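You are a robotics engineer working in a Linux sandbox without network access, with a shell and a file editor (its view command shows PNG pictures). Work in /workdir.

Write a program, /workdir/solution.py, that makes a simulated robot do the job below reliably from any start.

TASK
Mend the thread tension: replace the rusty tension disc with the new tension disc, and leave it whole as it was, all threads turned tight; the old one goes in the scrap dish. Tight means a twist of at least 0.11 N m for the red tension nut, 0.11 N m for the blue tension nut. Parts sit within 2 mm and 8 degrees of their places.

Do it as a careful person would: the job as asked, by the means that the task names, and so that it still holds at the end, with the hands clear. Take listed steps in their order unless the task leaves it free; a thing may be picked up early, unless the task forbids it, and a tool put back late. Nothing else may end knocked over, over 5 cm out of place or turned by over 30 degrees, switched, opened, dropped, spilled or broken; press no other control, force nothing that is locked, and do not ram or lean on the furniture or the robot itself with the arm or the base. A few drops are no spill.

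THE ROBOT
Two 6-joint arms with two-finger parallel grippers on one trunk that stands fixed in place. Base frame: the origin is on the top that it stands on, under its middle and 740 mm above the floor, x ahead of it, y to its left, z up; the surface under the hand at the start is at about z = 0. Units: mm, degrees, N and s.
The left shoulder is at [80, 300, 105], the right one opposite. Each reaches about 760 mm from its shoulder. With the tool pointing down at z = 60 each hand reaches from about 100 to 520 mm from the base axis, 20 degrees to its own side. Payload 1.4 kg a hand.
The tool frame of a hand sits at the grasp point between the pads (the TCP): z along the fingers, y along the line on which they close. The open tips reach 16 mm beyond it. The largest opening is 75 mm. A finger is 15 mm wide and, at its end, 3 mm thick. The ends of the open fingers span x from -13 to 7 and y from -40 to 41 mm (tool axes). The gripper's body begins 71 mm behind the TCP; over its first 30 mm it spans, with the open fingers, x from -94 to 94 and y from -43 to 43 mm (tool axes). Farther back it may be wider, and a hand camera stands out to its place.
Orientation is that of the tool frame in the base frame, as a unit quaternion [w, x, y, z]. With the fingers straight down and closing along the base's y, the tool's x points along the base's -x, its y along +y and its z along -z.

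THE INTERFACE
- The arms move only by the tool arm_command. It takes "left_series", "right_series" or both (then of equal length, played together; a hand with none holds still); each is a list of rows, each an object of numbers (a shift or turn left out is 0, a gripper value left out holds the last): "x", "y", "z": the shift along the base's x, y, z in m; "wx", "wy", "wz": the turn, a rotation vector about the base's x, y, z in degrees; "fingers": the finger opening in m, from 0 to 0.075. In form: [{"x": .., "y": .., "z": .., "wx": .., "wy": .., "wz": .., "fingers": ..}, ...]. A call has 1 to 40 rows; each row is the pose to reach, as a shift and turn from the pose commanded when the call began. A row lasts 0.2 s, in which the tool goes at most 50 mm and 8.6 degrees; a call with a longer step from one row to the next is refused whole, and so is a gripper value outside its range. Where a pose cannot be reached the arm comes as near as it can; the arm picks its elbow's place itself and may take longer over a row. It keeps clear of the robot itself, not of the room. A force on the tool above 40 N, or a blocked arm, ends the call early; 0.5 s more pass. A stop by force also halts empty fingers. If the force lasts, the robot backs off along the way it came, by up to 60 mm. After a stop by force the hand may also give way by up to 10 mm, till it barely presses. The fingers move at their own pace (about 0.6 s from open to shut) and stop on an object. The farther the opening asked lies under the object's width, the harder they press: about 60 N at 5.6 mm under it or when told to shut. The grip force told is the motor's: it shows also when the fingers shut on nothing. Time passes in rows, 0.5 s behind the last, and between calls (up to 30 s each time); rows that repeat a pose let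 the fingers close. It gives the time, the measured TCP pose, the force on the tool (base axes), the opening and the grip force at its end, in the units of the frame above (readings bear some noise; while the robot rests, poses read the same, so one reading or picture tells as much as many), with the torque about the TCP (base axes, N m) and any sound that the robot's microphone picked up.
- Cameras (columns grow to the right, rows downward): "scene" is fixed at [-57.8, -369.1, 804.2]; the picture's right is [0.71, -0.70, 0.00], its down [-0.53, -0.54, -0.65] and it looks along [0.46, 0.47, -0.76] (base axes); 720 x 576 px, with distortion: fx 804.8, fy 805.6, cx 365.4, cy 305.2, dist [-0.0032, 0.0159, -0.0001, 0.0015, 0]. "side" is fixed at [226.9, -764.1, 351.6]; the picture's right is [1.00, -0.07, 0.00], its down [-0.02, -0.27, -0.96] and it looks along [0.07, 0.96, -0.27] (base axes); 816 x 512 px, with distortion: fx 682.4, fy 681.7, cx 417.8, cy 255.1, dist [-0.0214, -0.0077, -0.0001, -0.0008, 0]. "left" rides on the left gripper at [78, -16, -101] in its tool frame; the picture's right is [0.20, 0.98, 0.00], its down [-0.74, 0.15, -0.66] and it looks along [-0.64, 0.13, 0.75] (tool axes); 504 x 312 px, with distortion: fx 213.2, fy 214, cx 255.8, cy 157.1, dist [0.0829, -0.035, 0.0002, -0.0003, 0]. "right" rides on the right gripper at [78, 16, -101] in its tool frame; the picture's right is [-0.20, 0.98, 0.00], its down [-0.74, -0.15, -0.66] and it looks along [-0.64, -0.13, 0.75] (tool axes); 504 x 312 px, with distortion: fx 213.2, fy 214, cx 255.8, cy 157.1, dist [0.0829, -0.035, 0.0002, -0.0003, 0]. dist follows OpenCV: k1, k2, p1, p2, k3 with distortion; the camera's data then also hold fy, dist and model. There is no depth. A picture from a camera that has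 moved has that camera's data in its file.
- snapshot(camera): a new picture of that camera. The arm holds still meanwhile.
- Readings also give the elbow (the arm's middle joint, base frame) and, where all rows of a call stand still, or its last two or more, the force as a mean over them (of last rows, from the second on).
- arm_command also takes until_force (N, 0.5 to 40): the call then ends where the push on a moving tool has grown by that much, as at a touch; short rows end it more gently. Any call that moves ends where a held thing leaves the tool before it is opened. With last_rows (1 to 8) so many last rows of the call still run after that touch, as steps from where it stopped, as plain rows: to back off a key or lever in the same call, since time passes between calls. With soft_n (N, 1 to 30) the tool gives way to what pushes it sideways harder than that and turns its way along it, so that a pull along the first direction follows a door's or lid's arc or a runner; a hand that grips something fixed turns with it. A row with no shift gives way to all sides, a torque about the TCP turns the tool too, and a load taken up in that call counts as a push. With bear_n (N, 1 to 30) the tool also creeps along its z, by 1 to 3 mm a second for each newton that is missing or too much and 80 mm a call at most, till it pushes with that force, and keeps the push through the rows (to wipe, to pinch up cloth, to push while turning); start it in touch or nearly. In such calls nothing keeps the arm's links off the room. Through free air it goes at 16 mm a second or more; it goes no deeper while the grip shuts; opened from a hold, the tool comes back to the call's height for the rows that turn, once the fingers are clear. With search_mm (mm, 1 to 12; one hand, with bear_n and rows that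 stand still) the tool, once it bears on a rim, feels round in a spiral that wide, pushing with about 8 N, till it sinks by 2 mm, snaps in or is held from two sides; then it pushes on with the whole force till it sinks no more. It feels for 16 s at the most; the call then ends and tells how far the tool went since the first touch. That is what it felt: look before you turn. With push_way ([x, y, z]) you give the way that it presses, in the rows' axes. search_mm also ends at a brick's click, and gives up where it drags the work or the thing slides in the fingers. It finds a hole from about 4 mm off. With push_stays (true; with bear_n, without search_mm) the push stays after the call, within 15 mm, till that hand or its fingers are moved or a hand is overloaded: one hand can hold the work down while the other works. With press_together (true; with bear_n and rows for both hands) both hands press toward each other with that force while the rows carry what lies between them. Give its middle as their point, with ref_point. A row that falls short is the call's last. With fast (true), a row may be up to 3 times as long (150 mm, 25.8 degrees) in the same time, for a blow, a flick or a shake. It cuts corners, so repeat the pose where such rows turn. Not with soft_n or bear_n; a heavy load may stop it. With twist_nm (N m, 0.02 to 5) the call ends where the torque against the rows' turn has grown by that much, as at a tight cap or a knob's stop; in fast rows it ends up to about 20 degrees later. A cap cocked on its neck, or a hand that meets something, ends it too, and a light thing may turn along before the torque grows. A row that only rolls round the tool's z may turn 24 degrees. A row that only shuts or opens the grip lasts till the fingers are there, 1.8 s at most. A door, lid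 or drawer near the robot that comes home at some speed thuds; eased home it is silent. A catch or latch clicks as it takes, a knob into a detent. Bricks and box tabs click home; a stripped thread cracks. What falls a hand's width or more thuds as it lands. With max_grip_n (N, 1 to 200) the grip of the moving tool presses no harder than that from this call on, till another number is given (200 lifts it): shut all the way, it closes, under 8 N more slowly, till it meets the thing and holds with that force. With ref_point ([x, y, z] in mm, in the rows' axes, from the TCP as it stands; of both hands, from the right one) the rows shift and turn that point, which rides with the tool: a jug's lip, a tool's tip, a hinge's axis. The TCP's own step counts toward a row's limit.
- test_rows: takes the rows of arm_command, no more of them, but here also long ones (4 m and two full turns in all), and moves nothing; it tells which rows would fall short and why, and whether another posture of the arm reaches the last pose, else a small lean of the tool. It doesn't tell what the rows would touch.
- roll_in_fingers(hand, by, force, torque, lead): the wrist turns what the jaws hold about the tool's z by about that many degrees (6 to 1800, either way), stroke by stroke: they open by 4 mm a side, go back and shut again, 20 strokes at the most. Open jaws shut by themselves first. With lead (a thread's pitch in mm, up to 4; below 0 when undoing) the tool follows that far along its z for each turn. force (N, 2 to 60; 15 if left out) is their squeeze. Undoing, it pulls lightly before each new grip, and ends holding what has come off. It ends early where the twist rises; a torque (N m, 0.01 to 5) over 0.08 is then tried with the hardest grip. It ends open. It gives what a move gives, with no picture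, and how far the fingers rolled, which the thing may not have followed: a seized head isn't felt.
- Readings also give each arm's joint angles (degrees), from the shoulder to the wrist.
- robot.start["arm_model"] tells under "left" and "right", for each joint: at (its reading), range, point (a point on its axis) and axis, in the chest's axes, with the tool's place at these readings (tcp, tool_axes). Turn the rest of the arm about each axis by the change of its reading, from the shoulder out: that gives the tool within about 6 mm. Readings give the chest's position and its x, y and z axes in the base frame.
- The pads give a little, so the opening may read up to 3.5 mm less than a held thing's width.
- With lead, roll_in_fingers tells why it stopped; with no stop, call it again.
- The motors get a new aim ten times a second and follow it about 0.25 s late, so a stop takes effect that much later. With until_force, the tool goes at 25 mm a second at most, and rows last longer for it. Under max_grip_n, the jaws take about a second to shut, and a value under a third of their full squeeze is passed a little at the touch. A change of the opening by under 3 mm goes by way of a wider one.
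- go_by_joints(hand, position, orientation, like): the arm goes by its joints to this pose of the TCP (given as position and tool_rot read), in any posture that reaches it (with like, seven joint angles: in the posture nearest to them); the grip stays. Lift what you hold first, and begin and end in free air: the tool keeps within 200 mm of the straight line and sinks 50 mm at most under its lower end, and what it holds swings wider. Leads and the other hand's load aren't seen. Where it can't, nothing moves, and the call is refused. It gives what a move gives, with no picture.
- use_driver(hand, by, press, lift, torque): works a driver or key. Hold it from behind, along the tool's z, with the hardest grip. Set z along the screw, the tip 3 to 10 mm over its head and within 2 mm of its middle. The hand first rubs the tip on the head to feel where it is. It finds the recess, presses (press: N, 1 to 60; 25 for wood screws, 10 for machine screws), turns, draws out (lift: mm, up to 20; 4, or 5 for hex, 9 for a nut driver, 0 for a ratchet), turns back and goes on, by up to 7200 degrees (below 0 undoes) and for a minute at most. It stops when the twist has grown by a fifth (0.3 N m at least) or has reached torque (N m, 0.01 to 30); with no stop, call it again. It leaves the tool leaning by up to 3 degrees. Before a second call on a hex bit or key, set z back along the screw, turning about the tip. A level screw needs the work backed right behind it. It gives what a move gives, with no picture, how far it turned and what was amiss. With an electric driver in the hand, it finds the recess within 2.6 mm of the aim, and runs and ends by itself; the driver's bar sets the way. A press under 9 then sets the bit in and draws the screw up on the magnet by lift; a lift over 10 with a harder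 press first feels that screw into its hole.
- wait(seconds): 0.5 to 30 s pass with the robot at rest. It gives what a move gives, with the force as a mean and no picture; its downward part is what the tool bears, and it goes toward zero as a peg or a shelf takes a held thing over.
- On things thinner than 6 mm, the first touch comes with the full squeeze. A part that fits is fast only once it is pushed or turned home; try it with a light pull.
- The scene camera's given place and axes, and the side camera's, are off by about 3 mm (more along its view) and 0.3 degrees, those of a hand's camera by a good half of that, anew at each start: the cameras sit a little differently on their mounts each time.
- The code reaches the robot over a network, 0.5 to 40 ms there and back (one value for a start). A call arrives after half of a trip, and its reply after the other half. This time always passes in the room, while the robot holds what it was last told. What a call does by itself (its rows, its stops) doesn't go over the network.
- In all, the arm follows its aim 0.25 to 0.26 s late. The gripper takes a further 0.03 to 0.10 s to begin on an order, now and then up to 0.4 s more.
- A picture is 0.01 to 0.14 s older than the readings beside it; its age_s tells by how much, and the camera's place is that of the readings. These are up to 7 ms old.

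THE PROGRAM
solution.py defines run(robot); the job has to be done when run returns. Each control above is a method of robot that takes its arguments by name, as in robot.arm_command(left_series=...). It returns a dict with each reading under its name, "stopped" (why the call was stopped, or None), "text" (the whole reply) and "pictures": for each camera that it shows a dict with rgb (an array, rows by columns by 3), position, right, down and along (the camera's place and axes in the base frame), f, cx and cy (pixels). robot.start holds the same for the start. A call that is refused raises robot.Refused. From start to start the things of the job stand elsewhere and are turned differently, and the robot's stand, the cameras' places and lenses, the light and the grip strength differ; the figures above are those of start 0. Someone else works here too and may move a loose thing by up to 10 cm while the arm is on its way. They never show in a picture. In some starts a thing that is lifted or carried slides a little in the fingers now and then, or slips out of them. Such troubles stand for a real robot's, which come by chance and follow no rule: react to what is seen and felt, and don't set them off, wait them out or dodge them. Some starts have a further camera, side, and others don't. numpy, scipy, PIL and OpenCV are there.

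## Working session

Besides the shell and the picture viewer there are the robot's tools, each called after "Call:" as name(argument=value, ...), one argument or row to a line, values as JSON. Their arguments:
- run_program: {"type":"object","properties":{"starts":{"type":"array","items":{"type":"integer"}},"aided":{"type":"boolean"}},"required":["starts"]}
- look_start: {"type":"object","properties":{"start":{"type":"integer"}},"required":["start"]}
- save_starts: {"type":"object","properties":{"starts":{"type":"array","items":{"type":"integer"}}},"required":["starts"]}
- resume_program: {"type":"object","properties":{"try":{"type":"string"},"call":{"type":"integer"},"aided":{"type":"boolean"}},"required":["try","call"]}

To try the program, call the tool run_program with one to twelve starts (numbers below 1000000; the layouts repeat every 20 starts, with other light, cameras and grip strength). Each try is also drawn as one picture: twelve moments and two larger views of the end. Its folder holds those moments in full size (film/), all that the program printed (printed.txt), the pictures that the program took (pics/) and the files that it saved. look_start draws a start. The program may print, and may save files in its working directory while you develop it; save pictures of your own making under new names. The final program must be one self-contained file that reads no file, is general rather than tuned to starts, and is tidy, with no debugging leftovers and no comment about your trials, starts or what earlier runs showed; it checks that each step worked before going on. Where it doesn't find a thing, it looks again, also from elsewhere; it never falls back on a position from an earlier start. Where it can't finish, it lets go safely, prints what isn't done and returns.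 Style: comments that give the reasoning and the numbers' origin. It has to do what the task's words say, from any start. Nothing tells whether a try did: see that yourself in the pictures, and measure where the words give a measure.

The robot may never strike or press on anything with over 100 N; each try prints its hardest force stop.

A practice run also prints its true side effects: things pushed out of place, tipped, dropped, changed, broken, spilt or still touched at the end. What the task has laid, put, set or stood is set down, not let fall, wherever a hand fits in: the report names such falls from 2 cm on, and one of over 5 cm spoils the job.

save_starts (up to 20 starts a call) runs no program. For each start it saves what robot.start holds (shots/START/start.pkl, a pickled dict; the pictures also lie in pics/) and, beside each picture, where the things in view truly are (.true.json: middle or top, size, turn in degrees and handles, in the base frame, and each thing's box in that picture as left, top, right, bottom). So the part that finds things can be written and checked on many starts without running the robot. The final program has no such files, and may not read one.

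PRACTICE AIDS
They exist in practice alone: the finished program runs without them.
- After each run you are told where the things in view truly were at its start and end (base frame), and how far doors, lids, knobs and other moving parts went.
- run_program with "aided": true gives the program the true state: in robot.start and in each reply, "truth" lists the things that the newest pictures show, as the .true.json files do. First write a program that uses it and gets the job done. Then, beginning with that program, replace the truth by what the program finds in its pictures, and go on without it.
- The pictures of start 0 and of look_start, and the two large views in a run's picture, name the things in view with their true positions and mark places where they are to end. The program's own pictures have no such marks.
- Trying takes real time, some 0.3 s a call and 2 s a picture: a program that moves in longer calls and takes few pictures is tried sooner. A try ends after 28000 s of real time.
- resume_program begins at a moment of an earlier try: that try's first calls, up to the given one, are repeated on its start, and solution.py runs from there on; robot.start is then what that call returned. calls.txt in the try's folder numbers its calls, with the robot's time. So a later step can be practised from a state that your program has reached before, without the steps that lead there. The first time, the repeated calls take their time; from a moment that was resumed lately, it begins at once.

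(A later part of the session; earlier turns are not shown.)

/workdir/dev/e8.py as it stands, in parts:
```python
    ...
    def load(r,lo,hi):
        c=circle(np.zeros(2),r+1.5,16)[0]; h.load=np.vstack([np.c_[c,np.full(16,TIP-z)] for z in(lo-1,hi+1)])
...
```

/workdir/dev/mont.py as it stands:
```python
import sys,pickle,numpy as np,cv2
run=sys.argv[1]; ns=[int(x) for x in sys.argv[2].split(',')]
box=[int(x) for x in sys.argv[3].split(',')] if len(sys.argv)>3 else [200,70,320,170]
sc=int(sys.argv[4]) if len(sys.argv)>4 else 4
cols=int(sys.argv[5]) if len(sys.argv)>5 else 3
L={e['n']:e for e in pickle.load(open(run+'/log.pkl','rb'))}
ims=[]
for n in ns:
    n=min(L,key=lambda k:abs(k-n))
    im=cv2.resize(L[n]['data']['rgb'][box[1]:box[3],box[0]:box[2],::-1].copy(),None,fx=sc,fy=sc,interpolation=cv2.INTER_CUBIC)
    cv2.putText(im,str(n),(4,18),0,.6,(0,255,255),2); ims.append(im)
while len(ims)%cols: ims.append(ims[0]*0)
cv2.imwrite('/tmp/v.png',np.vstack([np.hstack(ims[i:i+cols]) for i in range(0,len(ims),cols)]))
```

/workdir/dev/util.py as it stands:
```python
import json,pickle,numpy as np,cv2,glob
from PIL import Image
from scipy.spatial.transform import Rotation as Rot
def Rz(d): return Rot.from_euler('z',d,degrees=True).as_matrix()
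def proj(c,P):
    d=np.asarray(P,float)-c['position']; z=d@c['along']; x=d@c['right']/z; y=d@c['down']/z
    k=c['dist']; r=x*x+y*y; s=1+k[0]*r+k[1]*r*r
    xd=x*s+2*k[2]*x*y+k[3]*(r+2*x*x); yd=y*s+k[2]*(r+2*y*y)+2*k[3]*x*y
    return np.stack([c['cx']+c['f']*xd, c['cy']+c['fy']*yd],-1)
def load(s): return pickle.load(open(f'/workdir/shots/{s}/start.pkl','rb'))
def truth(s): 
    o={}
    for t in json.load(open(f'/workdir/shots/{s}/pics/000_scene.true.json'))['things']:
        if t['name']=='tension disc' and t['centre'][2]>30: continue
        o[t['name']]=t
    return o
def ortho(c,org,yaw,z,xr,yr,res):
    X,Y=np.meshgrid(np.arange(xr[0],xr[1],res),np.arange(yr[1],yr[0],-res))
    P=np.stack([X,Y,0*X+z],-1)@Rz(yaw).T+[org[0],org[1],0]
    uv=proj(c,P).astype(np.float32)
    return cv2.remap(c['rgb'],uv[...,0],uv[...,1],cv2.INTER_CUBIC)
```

```bash
cd /workdir && cat dev/inhand.py dev/mkres.py dev/dbg.py; cat shots/18/pics/000_scene.true.json | head -c 3000; ls shots/18 shots/18/pics
```

```text
import sys; sys.path.insert(0,'/workdir/dev')
from share import *
np.set_printoptions(linewidth=200,suppress=True,precision=2)
# far rim (r,z), near rim (r,z), hole (r,z)
SH={'nut':((12,13.7),(12,3.9),(3.4,15)),'washer':((10.5,4),(10.5,0),(3.65,4)),'cup':((14.7,7),(14.7,0),(3.65,3)),'felt':((14,4),(14,0),(3.65,4)),
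 'disc':((16,3.5),(16,2.5),(3.65,1)),'rusty':((16,1),(16,0),(3.65,3.5)),'spring':((7.5,18),(10,0),(5,18))}
def arcs(shape):
    P=[];O=[];K=[]
    for k,((r,z),ang) in enumerate(zip(shape,(np.linspace(115,245,19),np.linspace(-60,60,13),np.arange(0,360,22.5)))):
        a=np.radians(ang); o=np.c_[np.cos(a),np.sin(a),0*a]; P.append(o*r+[0,0,-z]); O.append(o); K+=[k]*len(a)
    return np.vstack(P),np.vstack(O),np.array(K)
def scores(p,cam,P,O,poses):
    eye,axes=cam
    c,s=np.cos(np.radians(poses[:,2:3])),np.sin(np.radians(poses[:,2:3]))
    def px(Q): return p.pixels((np.stack([c*Q[:,0]+s*Q[:,2]+poses[:,:1],0*c+Q[:,1],-s*Q[:,0]+c*Q[:,2]+poses[:,1:2]],-1)-eye)@axes)
    a=px(P); T=np.c_[-O[:,1],O[:,0],O[:,2]]; t=px(P+.1*T)-a; n=t[...,::-1]*[1,-1]/np.linalg.norm(t,axis=-1,keepdims=True)
    g=np.linalg.norm(p.sample(a+.8*n)-p.sample(a-.8*n),axis=-1)
    return g,a
if __name__=='__main__':
    L={e['n']:e for e in pickle.load(open('/workdir/runs/012_start13/log.pkl','rb'))}; h=mk(13)
    ims=[]
    for name,ns,x0,under in(('nut',(102,112),0,1.2),('washer',(131,139),-.05,2.3),('spring',(164,174),-.15,-5.3),('cup',(195,205),.23,-.7),('felt',(222,236),.17,-.7),('disc',(261,273),-.2,-.4),('rusty',(294,310),-.15,.1)):
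      for n in ns:
        e=dict(L[n]); e['load']=None; p=restore(h,e); cam=h.mount(); P,O,K=arcs(SH[name]); z0=TIP-under
        out=[]
        for k in range(3):   # each arc by itself: x and radius
            best=[]
            for dr in np.arange(-1.5,1.51,.1):
                xs=np.arange(-3,3,.05); g,_=scores(p,cam,(P+dr*O)[K==k],O[K==k],np.c_[xs,0*xs+z0,0*xs]); s=np.sqrt(g).mean(1); best.append((s.max(),xs[s.argmax()]-x0,dr))
            g,_=scores(p,cam,P[K==k],O[K==k],np.c_[xs,0*xs+z0,0*xs]); s=np.sqrt(g).mean(1)
            out.append('dx %5.2f (%.1f) | free %5.2f dr %4.1f (%.1f)'%(xs[s.argmax()]-x0,s.max(),max(best)[1],max(best)[2],max(best)[0]))
        print(name,n,'  ##  '.join(out))
        g,a=scores(p,cam,P,O,np.array([[x0,z0,0]]))
        sc=5; im=cv2.resize(p.data['rgb'][90:160,222:292,::-1].copy(),None,fx=sc,fy=sc,interpolation=cv2.INTER_CUBIC)
        for q in a[0]: cv2.circle(im,tuple(int(v) for v in (q-[222,90]+.5)*sc),1,(255,255,0),-1)
        ims.append(im)
    ims+=[ims[0]*0]*2
    cv2.imwrite('/tmp/v.png',np.vstack([np.hstack(ims[i:i+4]) for i in range(0,16,4)]))
import sys,pickle,base64,zlib
run,n=sys.argv[1],int(sys.argv[2])
L=pickle.load(open(run+'/log.pkl','rb')); e=[e for e in L if e['n']==n][0]
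st=pickle.load(open('/workdir/shots/%d/start.pkl'%(int(run.rstrip('/').split('start')[-1])%20),'rb'))
e={k:v for k,v in e.items() if k not in('data','truth')}
e['start']=e.get('start') or {k:v for k,v in st.items() if k not in('pictures','truth')}
print("RESUME=%r"%base64.b64encode(zlib.compress(pickle.dumps(e))).decode())

# ---- development only
import pickle, time as _time
LOG=[]
np.set_printoptions(linewidth=200,suppress=True,precision=2)
class Spy:
    def __init__(s,r): s.r=r; s.start=r.start; s.Refused=r.Refused; s.n=0; s.truth=r.start.get('truth')
    def __getattr__(s,k):
        f=getattr(s.r,k)
        def g(**kw):
            out=f(**kw); s.n+=1
            if 'pictures' in out and out['pictures']: s.truth=out.get('truth')
            if k not in('arm_command','snapshot') or out['stopped'] or any('reach' in x for x in out):
                print('   >>',s.n,k,{a:b for a,b in kw.items() if 'series' not in a},'|',' ; '.join(l for l in out['text'].split('\n') if not l.startswith(('right_','chest','left_elbow','left_joint','left_tool','left_pos','left joints'))))
            else:
                ex=[l for l in out['text'].split('\n') if not l.startswith(('right_','chest','left_','left joints','clock','taken'))]
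                if ex: print('   >>',s.n,ex)
            return out
        return g
_fit=Hand.fit
def fit(s,picture,thing,prior,cov,reaches):
    r=_fit(s,picture,thing,prior,cov,reaches)
    d=s.pose(r[2])[0]-s.pose(prior)[0]
    if thing!='fingers': d=d-np.r_[(r[2]-prior)[PLACE[thing]][:2],0]
    if VERB or r[0]<.7: print(f'     fit#{s.robot.n} {thing} share {r[0]:.2f} n {r[1]} shift',d)
    return r
Hand.fit=fit
VERB=True
_snap=Hand.snap
def snap(s):
    p=_snap(s)
    LOG.append(dict(n=s.robot.n,data=p.data,state=s.state.copy(),cov=s.covariance.copy(),joints=s.arm.joints.copy(),opening=s.arm.opening,truth=s.robot.truth,load=s.load,taken=dict(s.taken),nut=s.red_nut_on,arm2=(s.arm.aim.copy(),s.arm.command.copy(),s.arm.way.copy(),list(s.arm.stops))))
    return p
Hand.snap=snap
def save(): pickle.dump(LOG,open('log.pkl','wb'))
def tr(h,*names):
    for t in h.robot.truth or []:
        if any(n in t['name'] for n in names): print('     true',t['name'],t['centre'],t['foot_top_z'],'tilt',t['tilt'],'yaw',t['yaw'])
def where(h,thing,own,lab=''):
    p,R=h.pose(); tip=p+TIP*R[:,2]
    d=R.T@(tip-h.point(thing,own,tip[2]))
    print(f'  #{h.robot.n} {lab} tip off (tool xy)',d[:2],'z %.2f'%tip[2],'tilt',turn_of(R@upright(heading(-R[:,0])).T)[:2],'open',h.arm.opening,h.arm.grip,'F',h.arm.force,'lag',p-h.pose(joints=h.arm.aim)[0])
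    return tip
def dump(h,name='hand.pkl'): pickle.dump((h.state,h.covariance,h.known,h.taken,h.red_nut_on),open(name,'wb'))
def survey(h):
    h.track(h.snap(),'fingers'); 
    for r,az,yaw in((220,-40,-40),(220,0,0),(220,-70,-70),(300,-50,-20),(140,0,0),(140,-40,-40),(300,0,0)):
        h.go(np.array([60+r*np.cos(np.radians(az)),300+r*np.sin(np.radians(az)),165]),upright(yaw))
        pic=h.snap()
        for thing in('block','tray'):
            if thing in h.known: h.track(pic,thing)
            else: h.recognise(pic,thing)
        if len(h.known)==2: break
def yawof(h,thing): return h.state[PLACE[thing]][2]+(70 if thing=='block' else 90)
def settle(h,thing,own,z,tol=.5,n=6,lab=''):
    R=upright(yawof(h,thing))
    for i in range(n):
        h.go(h.point(thing,own,z+TIP),R,shake=SHAKE); h.track(h.snap(),thing)
        tip=where(h,thing,own,lab)
        if length(tip-h.point(thing,own,z))<tol: break
def goto(h,thing,own,z,**kw): return h.go(h.point(thing,own,z+TIP),upright(yawof(h,thing)),**kw)
def near(h,thing,own,r=25):
    P=h.point(thing,own,0)
    T=h.robot.truth or []
    c=min(T,key=lambda t:length(np.array(t['centre'][:2])-P[:2]))['centre']
    for t in sorted(T,key=lambda t:t['centre'][2]):
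        if length(np.array(t['centre'][:2])-c[:2])<r: print('       T',t['name'],t['centre'],t['foot_top_z'],'tilt',t['tilt'],'yaw',t['yaw'])

def resumed(robot):
    import base64,zlib
    d=pickle.loads(zlib.decompress(base64.b64decode(RESUME)))
    robot=Spy(robot); robot.start=d['start']; robot.n=d['n']
    h=Hand(robot); h.arm.take(robot.wait(seconds=.5))
    h.state,h.covariance,h.load,h.taken,h.red_nut_on=d['state'],d['cov'],d['load'],d['taken'],d['nut']
    h.known={'block','tray'}; h.last_view=h.arm.joints
    if 'arm2' in d: h.arm.aim,h.arm.command,h.arm.way,h.arm.stops=d['arm2']
    else: h.arm.lose_count()
    return robot,h
{"time_s": 0.0, "things": [{"name": "tension block", "centre": [150.0, 63.0, 52.0], "size": [200.0, 100.0, 104.0], "yaw": -90.0, "tilt": 0, "foot_top_z": [0.0, 104.0], "box": [350, 269, 439, 390]}, {"name": "felt pad", "centre": [150.0, 108.0, 54.0], "size": [29.0, 28.0, 4.0], "yaw": -90.0, "tilt": 0, "foot_top_z": [52.0, 56.0]}, {"name": "tension disc", "centre": [178.0, 248.0, 22.0], "size": [33.0, 31.0, 4.0], "yaw": -85.0, "tilt": 180, "foot_top_z": [20.0, 24.0], "box": [421, 233, 442, 250]}, {"name": "tension disc", "centre": [150.0, 108.0, 61.0], "size": [33.0, 31.0, 4.0], "yaw": -90.0, "tilt": 0, "foot_top_z": [59.0, 63.0], "box": [388, 286, 412, 300]}, {"name": "felt pad", "centre": [150.0, 108.0, 65.0], "size": [29.0, 28.0, 4.0], "yaw": -90.0, "tilt": 0, "foot_top_z": [63.0, 67.0], "box": [389, 287, 411, 298]}, {"name": "spring cup", "centre": [150.0, 108.0, 70.0], "size": [30.0, 29.0, 7.0], "yaw": -90.0, "tilt": 0, "foot_top_z": [67.0, 74.0], "box": [389, 279, 412, 296]}, {"name": "cone spring", "centre": [150.0, 108.0, 79.0], "size": [21.0, 20.0, 18.0], "yaw": -90.0, "tilt": 0, "foot_top_z": [70.0, 88.0], "box": [393, 282, 408,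 292]}, {"name": "stop washer", "centre": [150.0, 108.0, 90.0], "size": [22.0, 21.0, 4.0], "yaw": -90.0, "tilt": 0, "foot_top_z": [88.0, 92.0], "box": [393, 277, 409, 284]}, {"name": "felt pad", "centre": [150.0, 18.0, 54.0], "size": [29.0, 28.0, 4.0], "yaw": -90.0, "tilt": 0, "foot_top_z": [52.0, 56.0]}, {"name": "tension disc", "centre": [150.0, 18.0, 58.0], "size": [33.0, 31.0, 4.0], "yaw": -90.0, "tilt": 180, "foot_top_z": [56.0, 60.0], "box": [377, 344, 402, 356]}, {"name": "tension disc", "centre": [150.0, 18.0, 61.0], "size": [33.0, 31.0, 4.0], "yaw": -90.0, "tilt": 0, "foot_top_z": [60.0, 63.0], "box": [377, 338, 402, 353]}, {"name": "felt pad", "centre": [150.0, 18.0, 65.0], "size": [29.0, 28.0, 4.0], "yaw": -90.0, "tilt": 0, "foot_top_z": [63.0, 67.0], "box": [378, 343, 400, 351]}, {"name": "spring cup", "centre": [150.0, 18.0, 71.0], "size": [30.0, 29.0, 7.0], "yaw": -90.0, "tilt": 0, "foot_top_z": [67.0, 74.0], "box": [378, 331, 401, 350]}, {"name": "cone spring", "centre": [150.0, 18.0, 79.0], "size": [21.0, 20.0, 18.0], "yaw": -90.0, "tilt": 0, "foot_top_z": [70.0, 88.0], "box": [382, 334, 398, 345]}, {"name": "stop washer", "centre": [150.0, 18.0, 90.0], "size": [22.0, 21.0, 4.0], "yaw": -90.0, "tilt": 0, "foot_top_z": [88.0, 92.0], "box": [382, 331, 399, 338]}, {"name": "red tension nut", "centre": [150.0, 108.0, 100.0], "size": [25.0, 25.0, 15.0], "yaw": -90.0, "tilt": 0, "foot_top_z": [92.0, 107.0], "box": [392, 262, 411, 281]}]}shots/18:
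pics
start.pkl

shots/18/pics:
000_left.json
000_left.png
000_left.true.json
000_right.json
000_right.png
000_right.true.json
000_scene.json
000_scene.png
000_scene.true.json
000_side.json
000_side.png
000_side.true.json
```

```bash
cd /workdir && python3 dev/mont.py runs/024_start18 3,5,7,9 0,0,504,312 2 2 && cp /tmp/v.png /tmp/v1.png; python3 - <<'E'
import pickle,numpy as np
L=pickle.load(open('runs/024_start18/log.pkl','rb'))
for e in L[:8]: print(e['n'],e['state'][21:].round(1))
E
```

```text
3 [0. 0. 0. 0. 0. 0.]
5 [0. 0. 0. 0. 0. 0.]
7 [163.6  61.1 -85.6   0.    0.    0. ]
9 [163.3  61.1 -85.8 211.2 338.9 -79.9]
11 [156.1  69.1 -88.7 209.4 344.6 -83.1]
13 [153.4  63.3 -90.3 215.3 340.6 -84.7]
80 [153.8  63.6 -90.2 215.2 341.1 -84.6]
83 [153.8  63.6 -90.2 215.2 341.1 -84.6]
```

View /tmp/v1.png

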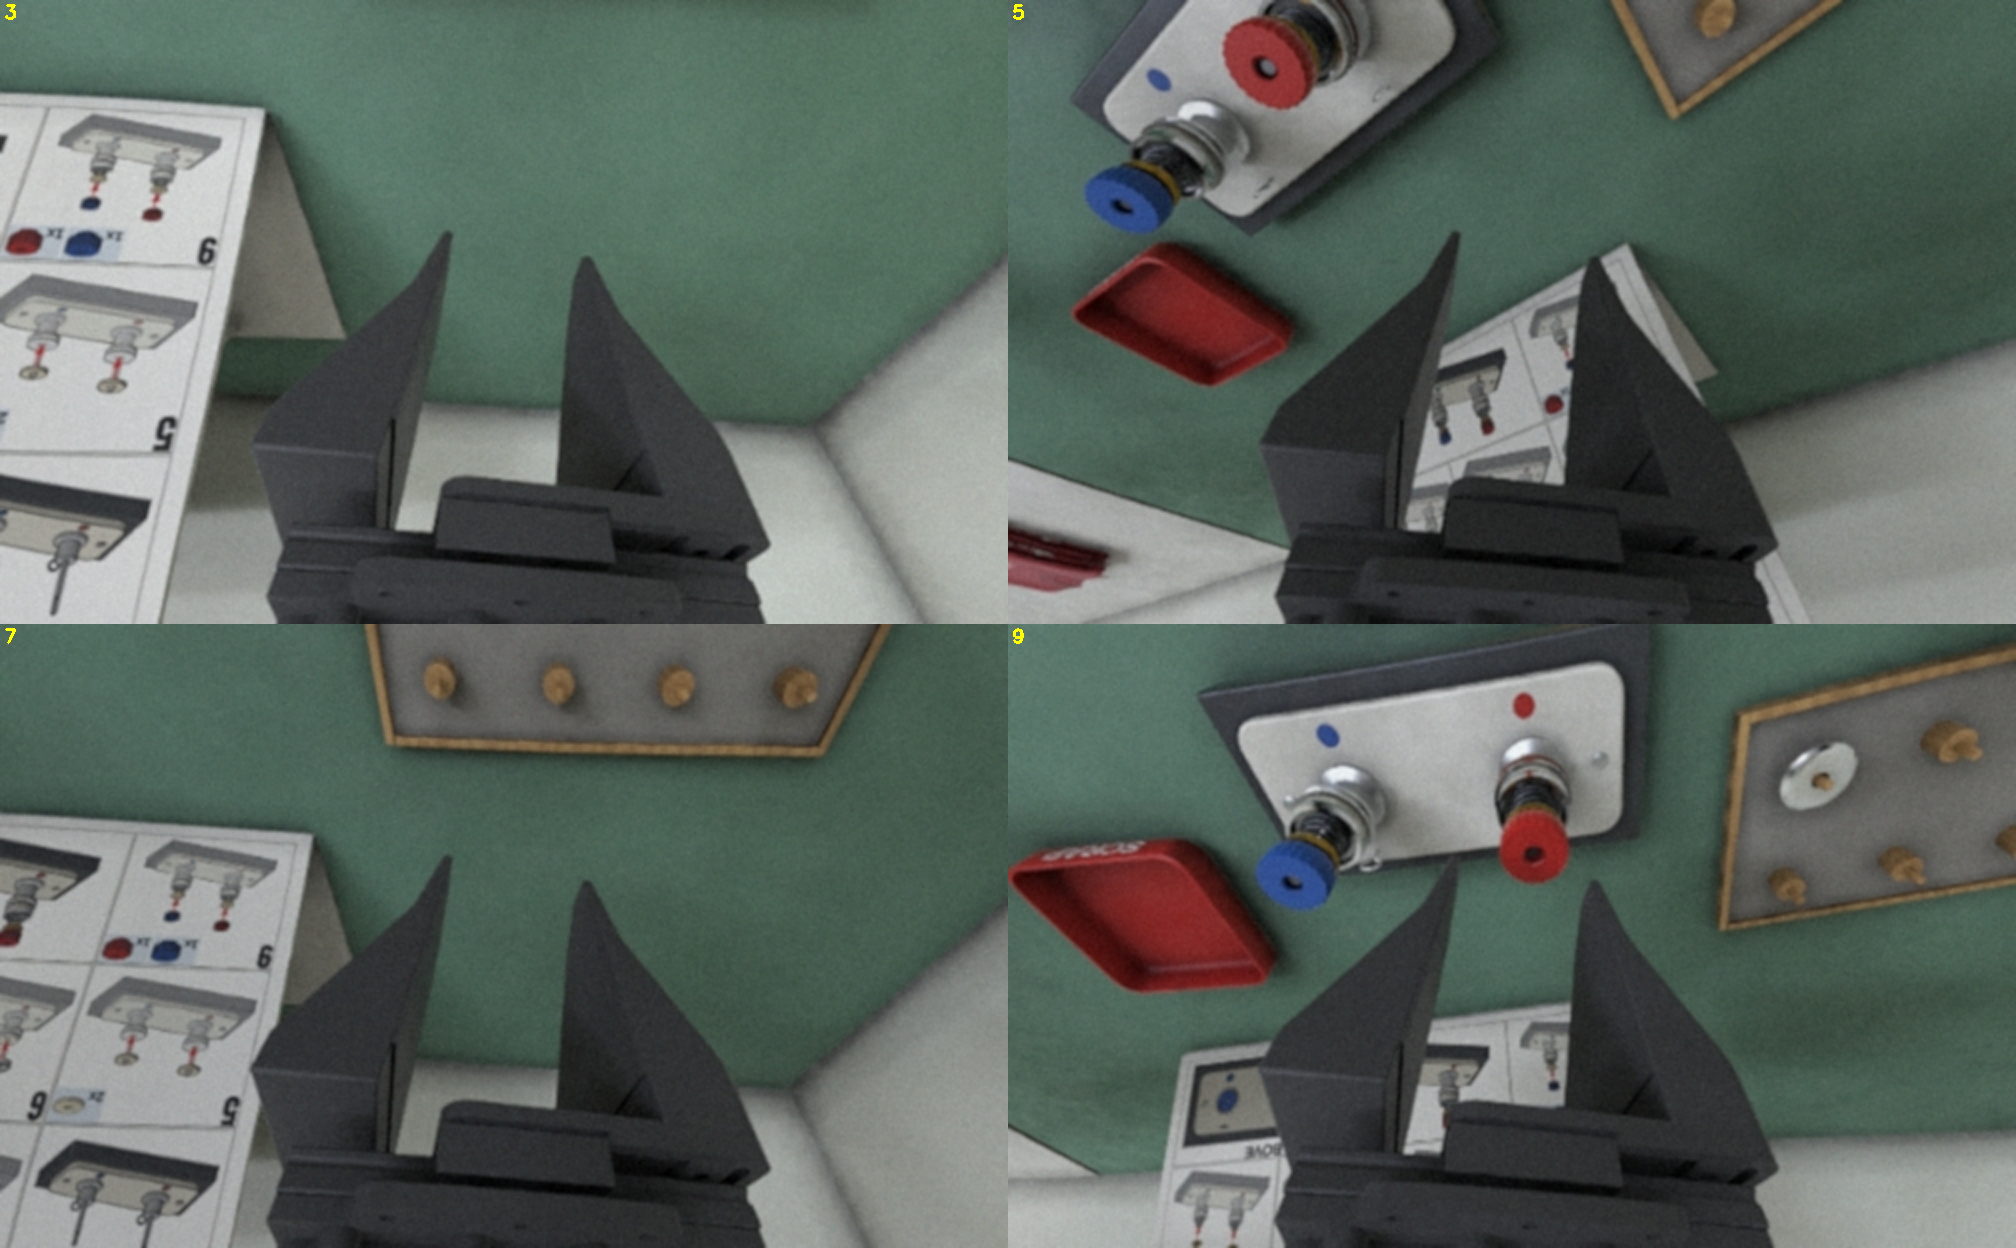

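```bash
cd /workdir && python3 - <<'E'
import pickle,numpy as np
L=pickle.load(open('runs/024_start18/log.pkl','rb'))
last=None
for e in L:
    s=e['state'][24:].round(1)
    if last is None or np.abs(s-last).max()>2: print(e['n'],s, e['part'], e['taken'])
    last=s
E
sed -n 30,110p runs/024_start18/full.txt | cut -c1-170
```

```text
3 [0. 0. 0.] None {}
9 [211.2 338.9 -79.9] None {3: 3.5}
11 [209.4 344.6 -83.1] None {3: 3.5}
13 [215.3 340.6 -84.7] None {3: 3.5}
322 [ 163.3  281.2 -177.1] felt pad {3: 3.5, 4: 4, 7: 7, 5: 4, 6: 3.5}
343 [214.  339.4 -86.4] None {3: 3.5, 4: 4, 7: 7, 5: 4, 6: 3.5}
[89 165s]    settled block z 85.5 [0.8  0.79 0.05] in 2
[91 166s]      held washer tilt 0 z [88.0, 92.0] true-est [-4.37  0.11 -0.02] open 19.9
[92 167s]      contact move: foot z 96.2 lag [ 1.8   0.7  -2.78]  F [-1.2  2.2 -2.8]
[93 167s]      held washer tilt 1 z [96.0, 101.0] true-est [-2.59  0.16 -0.3 ] open 19.9
[94 169s]      contact move: foot z 106.3 lag [ 1.17  1.72 -2.67]  F [-0.8  1.9 -2.1]
[94 169s]    took [ 0.45  0.   12.59] open 19.9 58.1
[97 173s]      held washer tilt 1 z [121.0, 126.0] true-est [-13.67   0.41   0.23] open 19.9
[97 173s]    load washer [ 0.45  0.   12.59] -> [ 0.3   0.   12.59] open 19.9
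[99 177s]      held washer tilt 0 z [32.0, 36.0] true-est [-13.16   0.92  -1.18] open 19.9
[101 180s]      held washer tilt 1 z [36.0, 41.0] true-est [-14.21   1.    -0.68] open 19.9
[103 182s]      held washer tilt 1 z [37.0, 41.0] true-est [-13.14   0.02  -0.12] open 19.9
[105 185s]      held washer tilt 1 z [33.0, 38.0] true-est [-13.11   0.79  -0.75] open 19.9
[107 187s]      held washer tilt 1 z [35.0, 39.0] true-est [-13.27   0.13   0.17] open 19.9
[109 190s]      held washer tilt 1 z [34.0, 38.0] true-est [-13.95   1.24  -0.42] open 19.9
[109 190s]    settled tray z 35.4 [-0.5   0.13 -0.86] in 6
[110 192s]      contact move: foot z 28.6 lag [-0.51  0.03  1.23]  F [-0.5  0.   0.7]
[111 193s]      contact move: foot z 23.2 lag [-0.25 -0.13  1.82]  F [-0.5  0.1  2.4]
[112 194s]      contact move: foot z 20.6 lag [-0.13 -0.02  1.28]  F [-0.5  0.6  1.3]
[113 195s] == take spring
[122 210s]    settled block z 75.0 [-0.61  1.22 -0.46] in 3
[124 212s]      held spring tilt 0 z [70.0, 88.0] true-est [-3.13  0.85 -0.01] open 17.2
[125 214s]      contact move: foot z 97.7 lag [-0.29  0.94 -1.31]  F [ 0.1  0.8 -2.2]
[126 214s]      held spring tilt 0 z [97.0, 115.0] true-est [-2.4  -0.01 -0.72] open 17.2
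[127 215s]      contact move: foot z 108.0 lag [-0.26  1.85 -0.99]  F [ 0.1  0.5 -0.5]
[127 215s]    took [ 0.94 -0.   19.58] open 17.2 12.6
[130 219s]      held spring tilt 1 z [114.0, 133.0] true-est [-12.69   0.65  -2.45] open 16.3
[130 219s]    load spring [ 0.94 -0.   19.58] -> [ 3.04  0.   19.58] open 16.3
[132 223s]      held spring tilt 1 z [11.0, 29.0] true-est [-11.52   1.74  -2.27] open 16.3
[132 223s]    settled tray z 12.2 [1.84 0.45 1.23] in 1
[133 224s]      contact move: foot z 8.4 lag [-0.75 -1.16  2.92]  F [0.1 1.  6.9]
[134 226s] == take cup
[145 242s]    settled block z 67.8 [0.48 1.7  0.24] in 4
[147 243s]      held cup tilt 1 z [67.0, 74.0] true-est [-2.26 -0.18  0.5 ] open 27.7
[148 246s]      contact move: foot z 98.2 lag [ 1.44  0.43 -0.81]  F [-0.2  0.3 -2. ]
[149 246s]      held cup tilt 1 z [98.0, 105.0] true-est [-1.15 -0.19  0.27] open 27.7
[150 247s]      contact move: foot z 109.7 lag [-0.09 -0.43  0.69]  F [ 0.1  2.6 -2.9]
[150 247s]    took [ 0.2  -0.   16.27] open 27.7 58.1
[153 250s]      held cup tilt 0 z [120.0, 128.0] true-est [-8.33  2.81  1.3 ] open 27.7
[153 250s]    load cup [ 0.2  -0.   16.27] -> [ 0.05  0.   16.27] open 27.7
[155 253s]      held cup tilt 1 z [35.0, 42.0] true-est [-8.12  2.31  1.3 ] open 27.7
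[157 256s]      held cup tilt 1 z [37.0, 44.0] true-est [-8.09  1.36  0.6 ] open 27.7
[159 259s]      held cup tilt 0 z [35.0, 43.0] true-est [-7.56  1.4   0.08] open 27.7
[159 259s]    settled tray z 35.4 [-0.09  0.57 -0.03] in 3
[160 260s]      contact move: foot z 27.6 lag [1.23 0.61 0.25]  F [1.  0.2 1.4]
[161 262s]      contact move: foot z 21.6 lag [ 0.1  -0.05  0.24]  F [-0.3  0.2  1.9]
[162 263s]      contact move: foot z 19.7 lag [0.57 0.3  0.36]  F [-0.1 -0.1  1.9]
[163 264s] == take felt pad
[172 277s]    settled block z 63.8 [ 0.22 -0.44 -0.06] in 3
[174 278s]      held felt pad tilt 1 z [64.0, 68.0] true-est [-1.77 -1.34  1.  ] open 26.5
[175 280s]      contact move: foot z 97.0 lag [ 0.49  0.57 -2.01]  F [ 0.3  0.1 -2.1]
[176 280s]      held felt pad tilt 1 z [97.0, 102.0] true-est [-2.84 -1.57  1.  ] open 26.5
[177 282s]      contact move: foot z 107.2 lag [-0.12  0.35 -1.82]  F [-0.5  2.6 -1.7]
[177 282s]    took [ 0.28  0.   15.79] open 26.5 57.6
[180 285s]      held felt pad tilt 1 z [119.0, 123.0] true-est [-11.62   1.32   1.3 ] open 26.5
[180 285s]    load felt pad [ 0.28  0.   15.79] -> [ 0.48  0.   15.79] open 26.5
[182 289s]      held felt pad tilt 1 z [36.0, 40.0] true-est [-10.77   0.69   0.92] open 26.5
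[184 292s]      held felt pad tilt 1 z [37.0, 42.0] true-est [-10.71   1.06   0.91] open 26.5
[186 294s]      held felt pad tilt 1 z [35.0, 39.0] true-est [-10.74   1.4    0.57] open 26.5
[188 297s]      held felt pad tilt 1 z [36.0, 40.0] true-est [-10.57   1.02   0.6 ] open 26.5
[188 297s]      fit tray share 0.72 n 134 shift [ 0.39 -0.06  0.14]
[188 297s]    settled tray z 35.4 [-0.59  0.21  0.14] in 4
[189 299s]      contact move: foot z 27.5 lag [-0.82  0.39  0.13]  F [ 0.2 -0.5  1. ]
[190 300s]      contact move: foot z 21.2 lag [-1.14  0.34 -0.18]  F [ 0.9 -0.7  1.1]
[191 301s]      contact move: foot z 19.7 lag [-0.8  -0.35  0.42]  F [-1.   0.9  1.4]
[192 302s] == take upper disc
[199 314s]    settled block z 59.0 [ 0.93  0.75 -0.03] in 2
[201 315s]      held upper disc tilt 0 z [60.0, 64.0] true-est [-2.18 -1.37  0.75] open 30.2
[202 318s]      contact move: foot z 97.3 lag [ 1.03 -0.58 -1.7 ]  F [-0.1  1.  -1.9]
[203 318s]      held upper disc tilt 0 z [97.0, 101.0] true-est [-1.1  -2.1  -0.09] open 30.2
[204 319s]      contact move: foot z 107.7 lag [ 0.51 -1.   -1.35]  F [ 0.2  1.4 -2. ]
[204 319s]    took [-0.27 -0.   14.81] open 30.2 57.7
[207 322s]      held upper disc tilt 0 z [119.0, 123.0] true-est [-8.69  1.33  1.56] open 30.2
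[207 322s]    load upper disc [-0.27 -0.   14.81] -> [-0.62  0.   14.81] open 30.2
[209 326s]      held upper disc tilt 0 z [36.0, 39.0] true-est [-9.46  2.84  1.31] open 30.2
[209 326s]      fit tray share 0.72 n 116 shift [-0.21  1.76  0.22]
[211 328s]      held upper disc tilt 0 z [35.0, 39.0] true-est [-9.42  0.56  0.76] open 30.2
[213 331s]      held upper disc tilt 0 z [35.0, 39.0] true-est [-9.53  0.74  0.42] open 30.2
[213 331s]    settled tray z 35.4 [-0.02  0.6  -0.58] in 3
[214 333s]      contact move: foot z 30.9 lag [-2.45  0.75  3.44]  F [1.3 0.1 4.1]
[215 336s]      contact move: foot z 26.6 lag [-0.2   0.49 -0.78] shake F [-2.  -0.5 -0.9]
[216 337s]      contact move: foot z 20.7 lag [-0.13 -0.29 -0.71]  F [-0.5  0.2  1.5]
```

```bash
cd /workdir && awk -F'[][ ]' '$2>=305 && $2<=345' runs/024_start18/full.txt | cut -c1-170; python3 dev/mont.py runs/024_start18 316,318,320,322 0,0,504,312 2 2 && cp /tmp/v.png /tmp/v1.png
```

```text
[305 469s]      contact move: foot z 60.9 lag [-0.29 -0.97  0.91]  F [ 1.  -1.2  0.8]
[309 472s] == take felt pad
[313 479s]      fit tray share 0.68 n 73 shift [-0.27  0.21  0.29]
[313 479s]    settled tray z 18.0 [-1.12 -0.13 -0.03] in 1
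[315 480s]      held felt pad tilt 2 z [20.0, 25.0] true-est [-11.58   1.3    0.01] open 26.5
[315 480s]      fit tray share 0.65 n 73 shift [-0.14 -0.11  0.02]
[315 480s]      fit tray share 0.65 n 73 shift [-2.33 -0.1   0.05]
[315 480s]      fit tray share 0.70 n 79 shift [-2.33 -2.56  0.03]
[315 480s]      fit tray share 0.68 n 77 shift [ 0.21 -0.09  0.04]
[316 484s] == survey real 1086 in calls 1064
[318 486s]      held felt pad tilt 3 z [150.0, 156.0] true-est [-4.86  1.73  1.  ] open 26.5
[319 496s]      contact move: foot z 37.4 lag [ 0.62 -1.9   1.06]  F [ 1.9 -1.3  1.3]
[319 496s]    took [ 1.92  0.   12.92] open 26.5 58.2
[322 500s]      held felt pad tilt 3 z [121.0, 126.0] true-est [-1.31 -1.59  0.27] open 26.5
[322 500s]    load felt pad [ 1.92  0.   12.92] -> [ 2.17  0.   12.92] open 26.5
[324 503s]      held felt pad tilt 2 z [108.0, 113.0] true-est [-2.26 -2.44  0.95] open 26.5
[326 505s]      held felt pad tilt 2 z [109.0, 114.0] true-est [-2.03 -1.03  0.72] open 26.5
[328 508s]      held felt pad tilt 2 z [109.0, 114.0] true-est [-2.02 -1.24  0.84] open 26.5
[328 508s]    settled block z 108.0 [ 0.18 -0.5   0.12] in 3
[329 510s]      contact move: foot z 100.2 lag [-0.65 -0.17  0.25]  F [ 0.  -0.8  1.3]
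[330 511s]      contact move: foot z 95.2 lag [-0.71 -0.49  1.24]  F [-0.7 -0.7  0.4]
[331 513s]      contact move: foot z 66.0 lag [-0.09 -0.74  0.12]  F [-1.3 -1.   0.8]
[335 516s] == take cup
[335 516s] !!!! TROUBLE a place is out of the arm's reach opening 41.5
[337 517s]    T tension block [150, 63, 52] 0 | felt pad [150, 108, 54] 0 | tension disc [150, 108, 58] 180 | tension disc [150, 108, 61] 0 | felt pad [150, 108, 65] 0 | 
[339 518s]    T tension block [150, 63, 52] 0 | felt pad [150, 108, 54] 0 | tension disc [150, 108, 58] 180 | tension disc [150, 108, 61] 0 | felt pad [150, 108, 65] 0 | 
[339 518s] == take spring
[341 520s]      fit tray share 0.34 n 98 shift [ 0.61 -0.09  0.17]
```

View /tmp/v1.png

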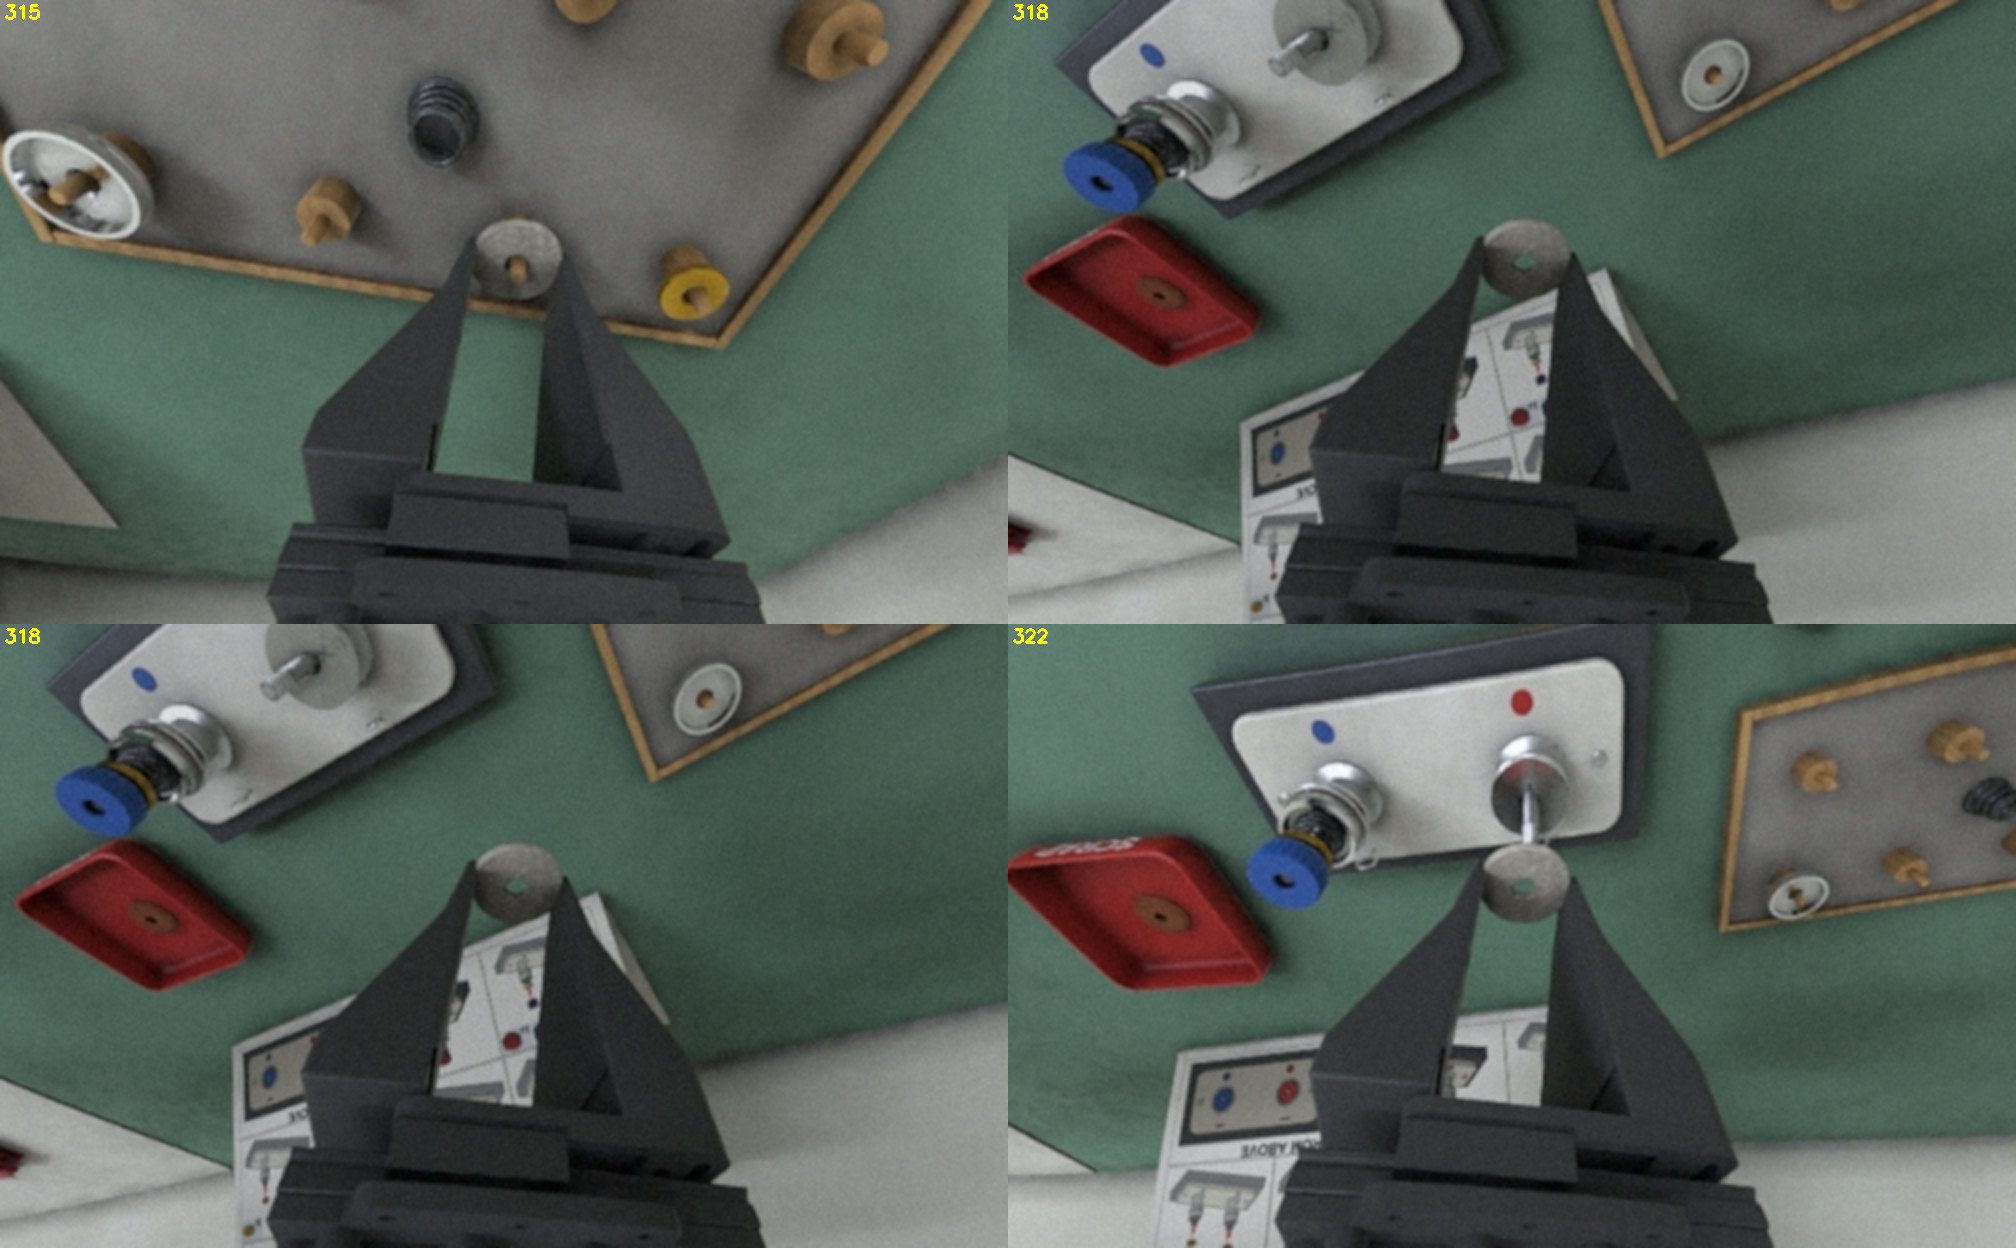

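```bash
cd /workdir && python3 dev/share.py runs/024_start18 313 tray; cp /tmp/v.png /tmp/v1.png
```

```text
True
floor 36 15 7 mean gap 0.99
peg 21 20 16 mean gap 0.17
pin 4 4 4 mean gap 0.26
rim 46 42 42 mean gap -0.23
```

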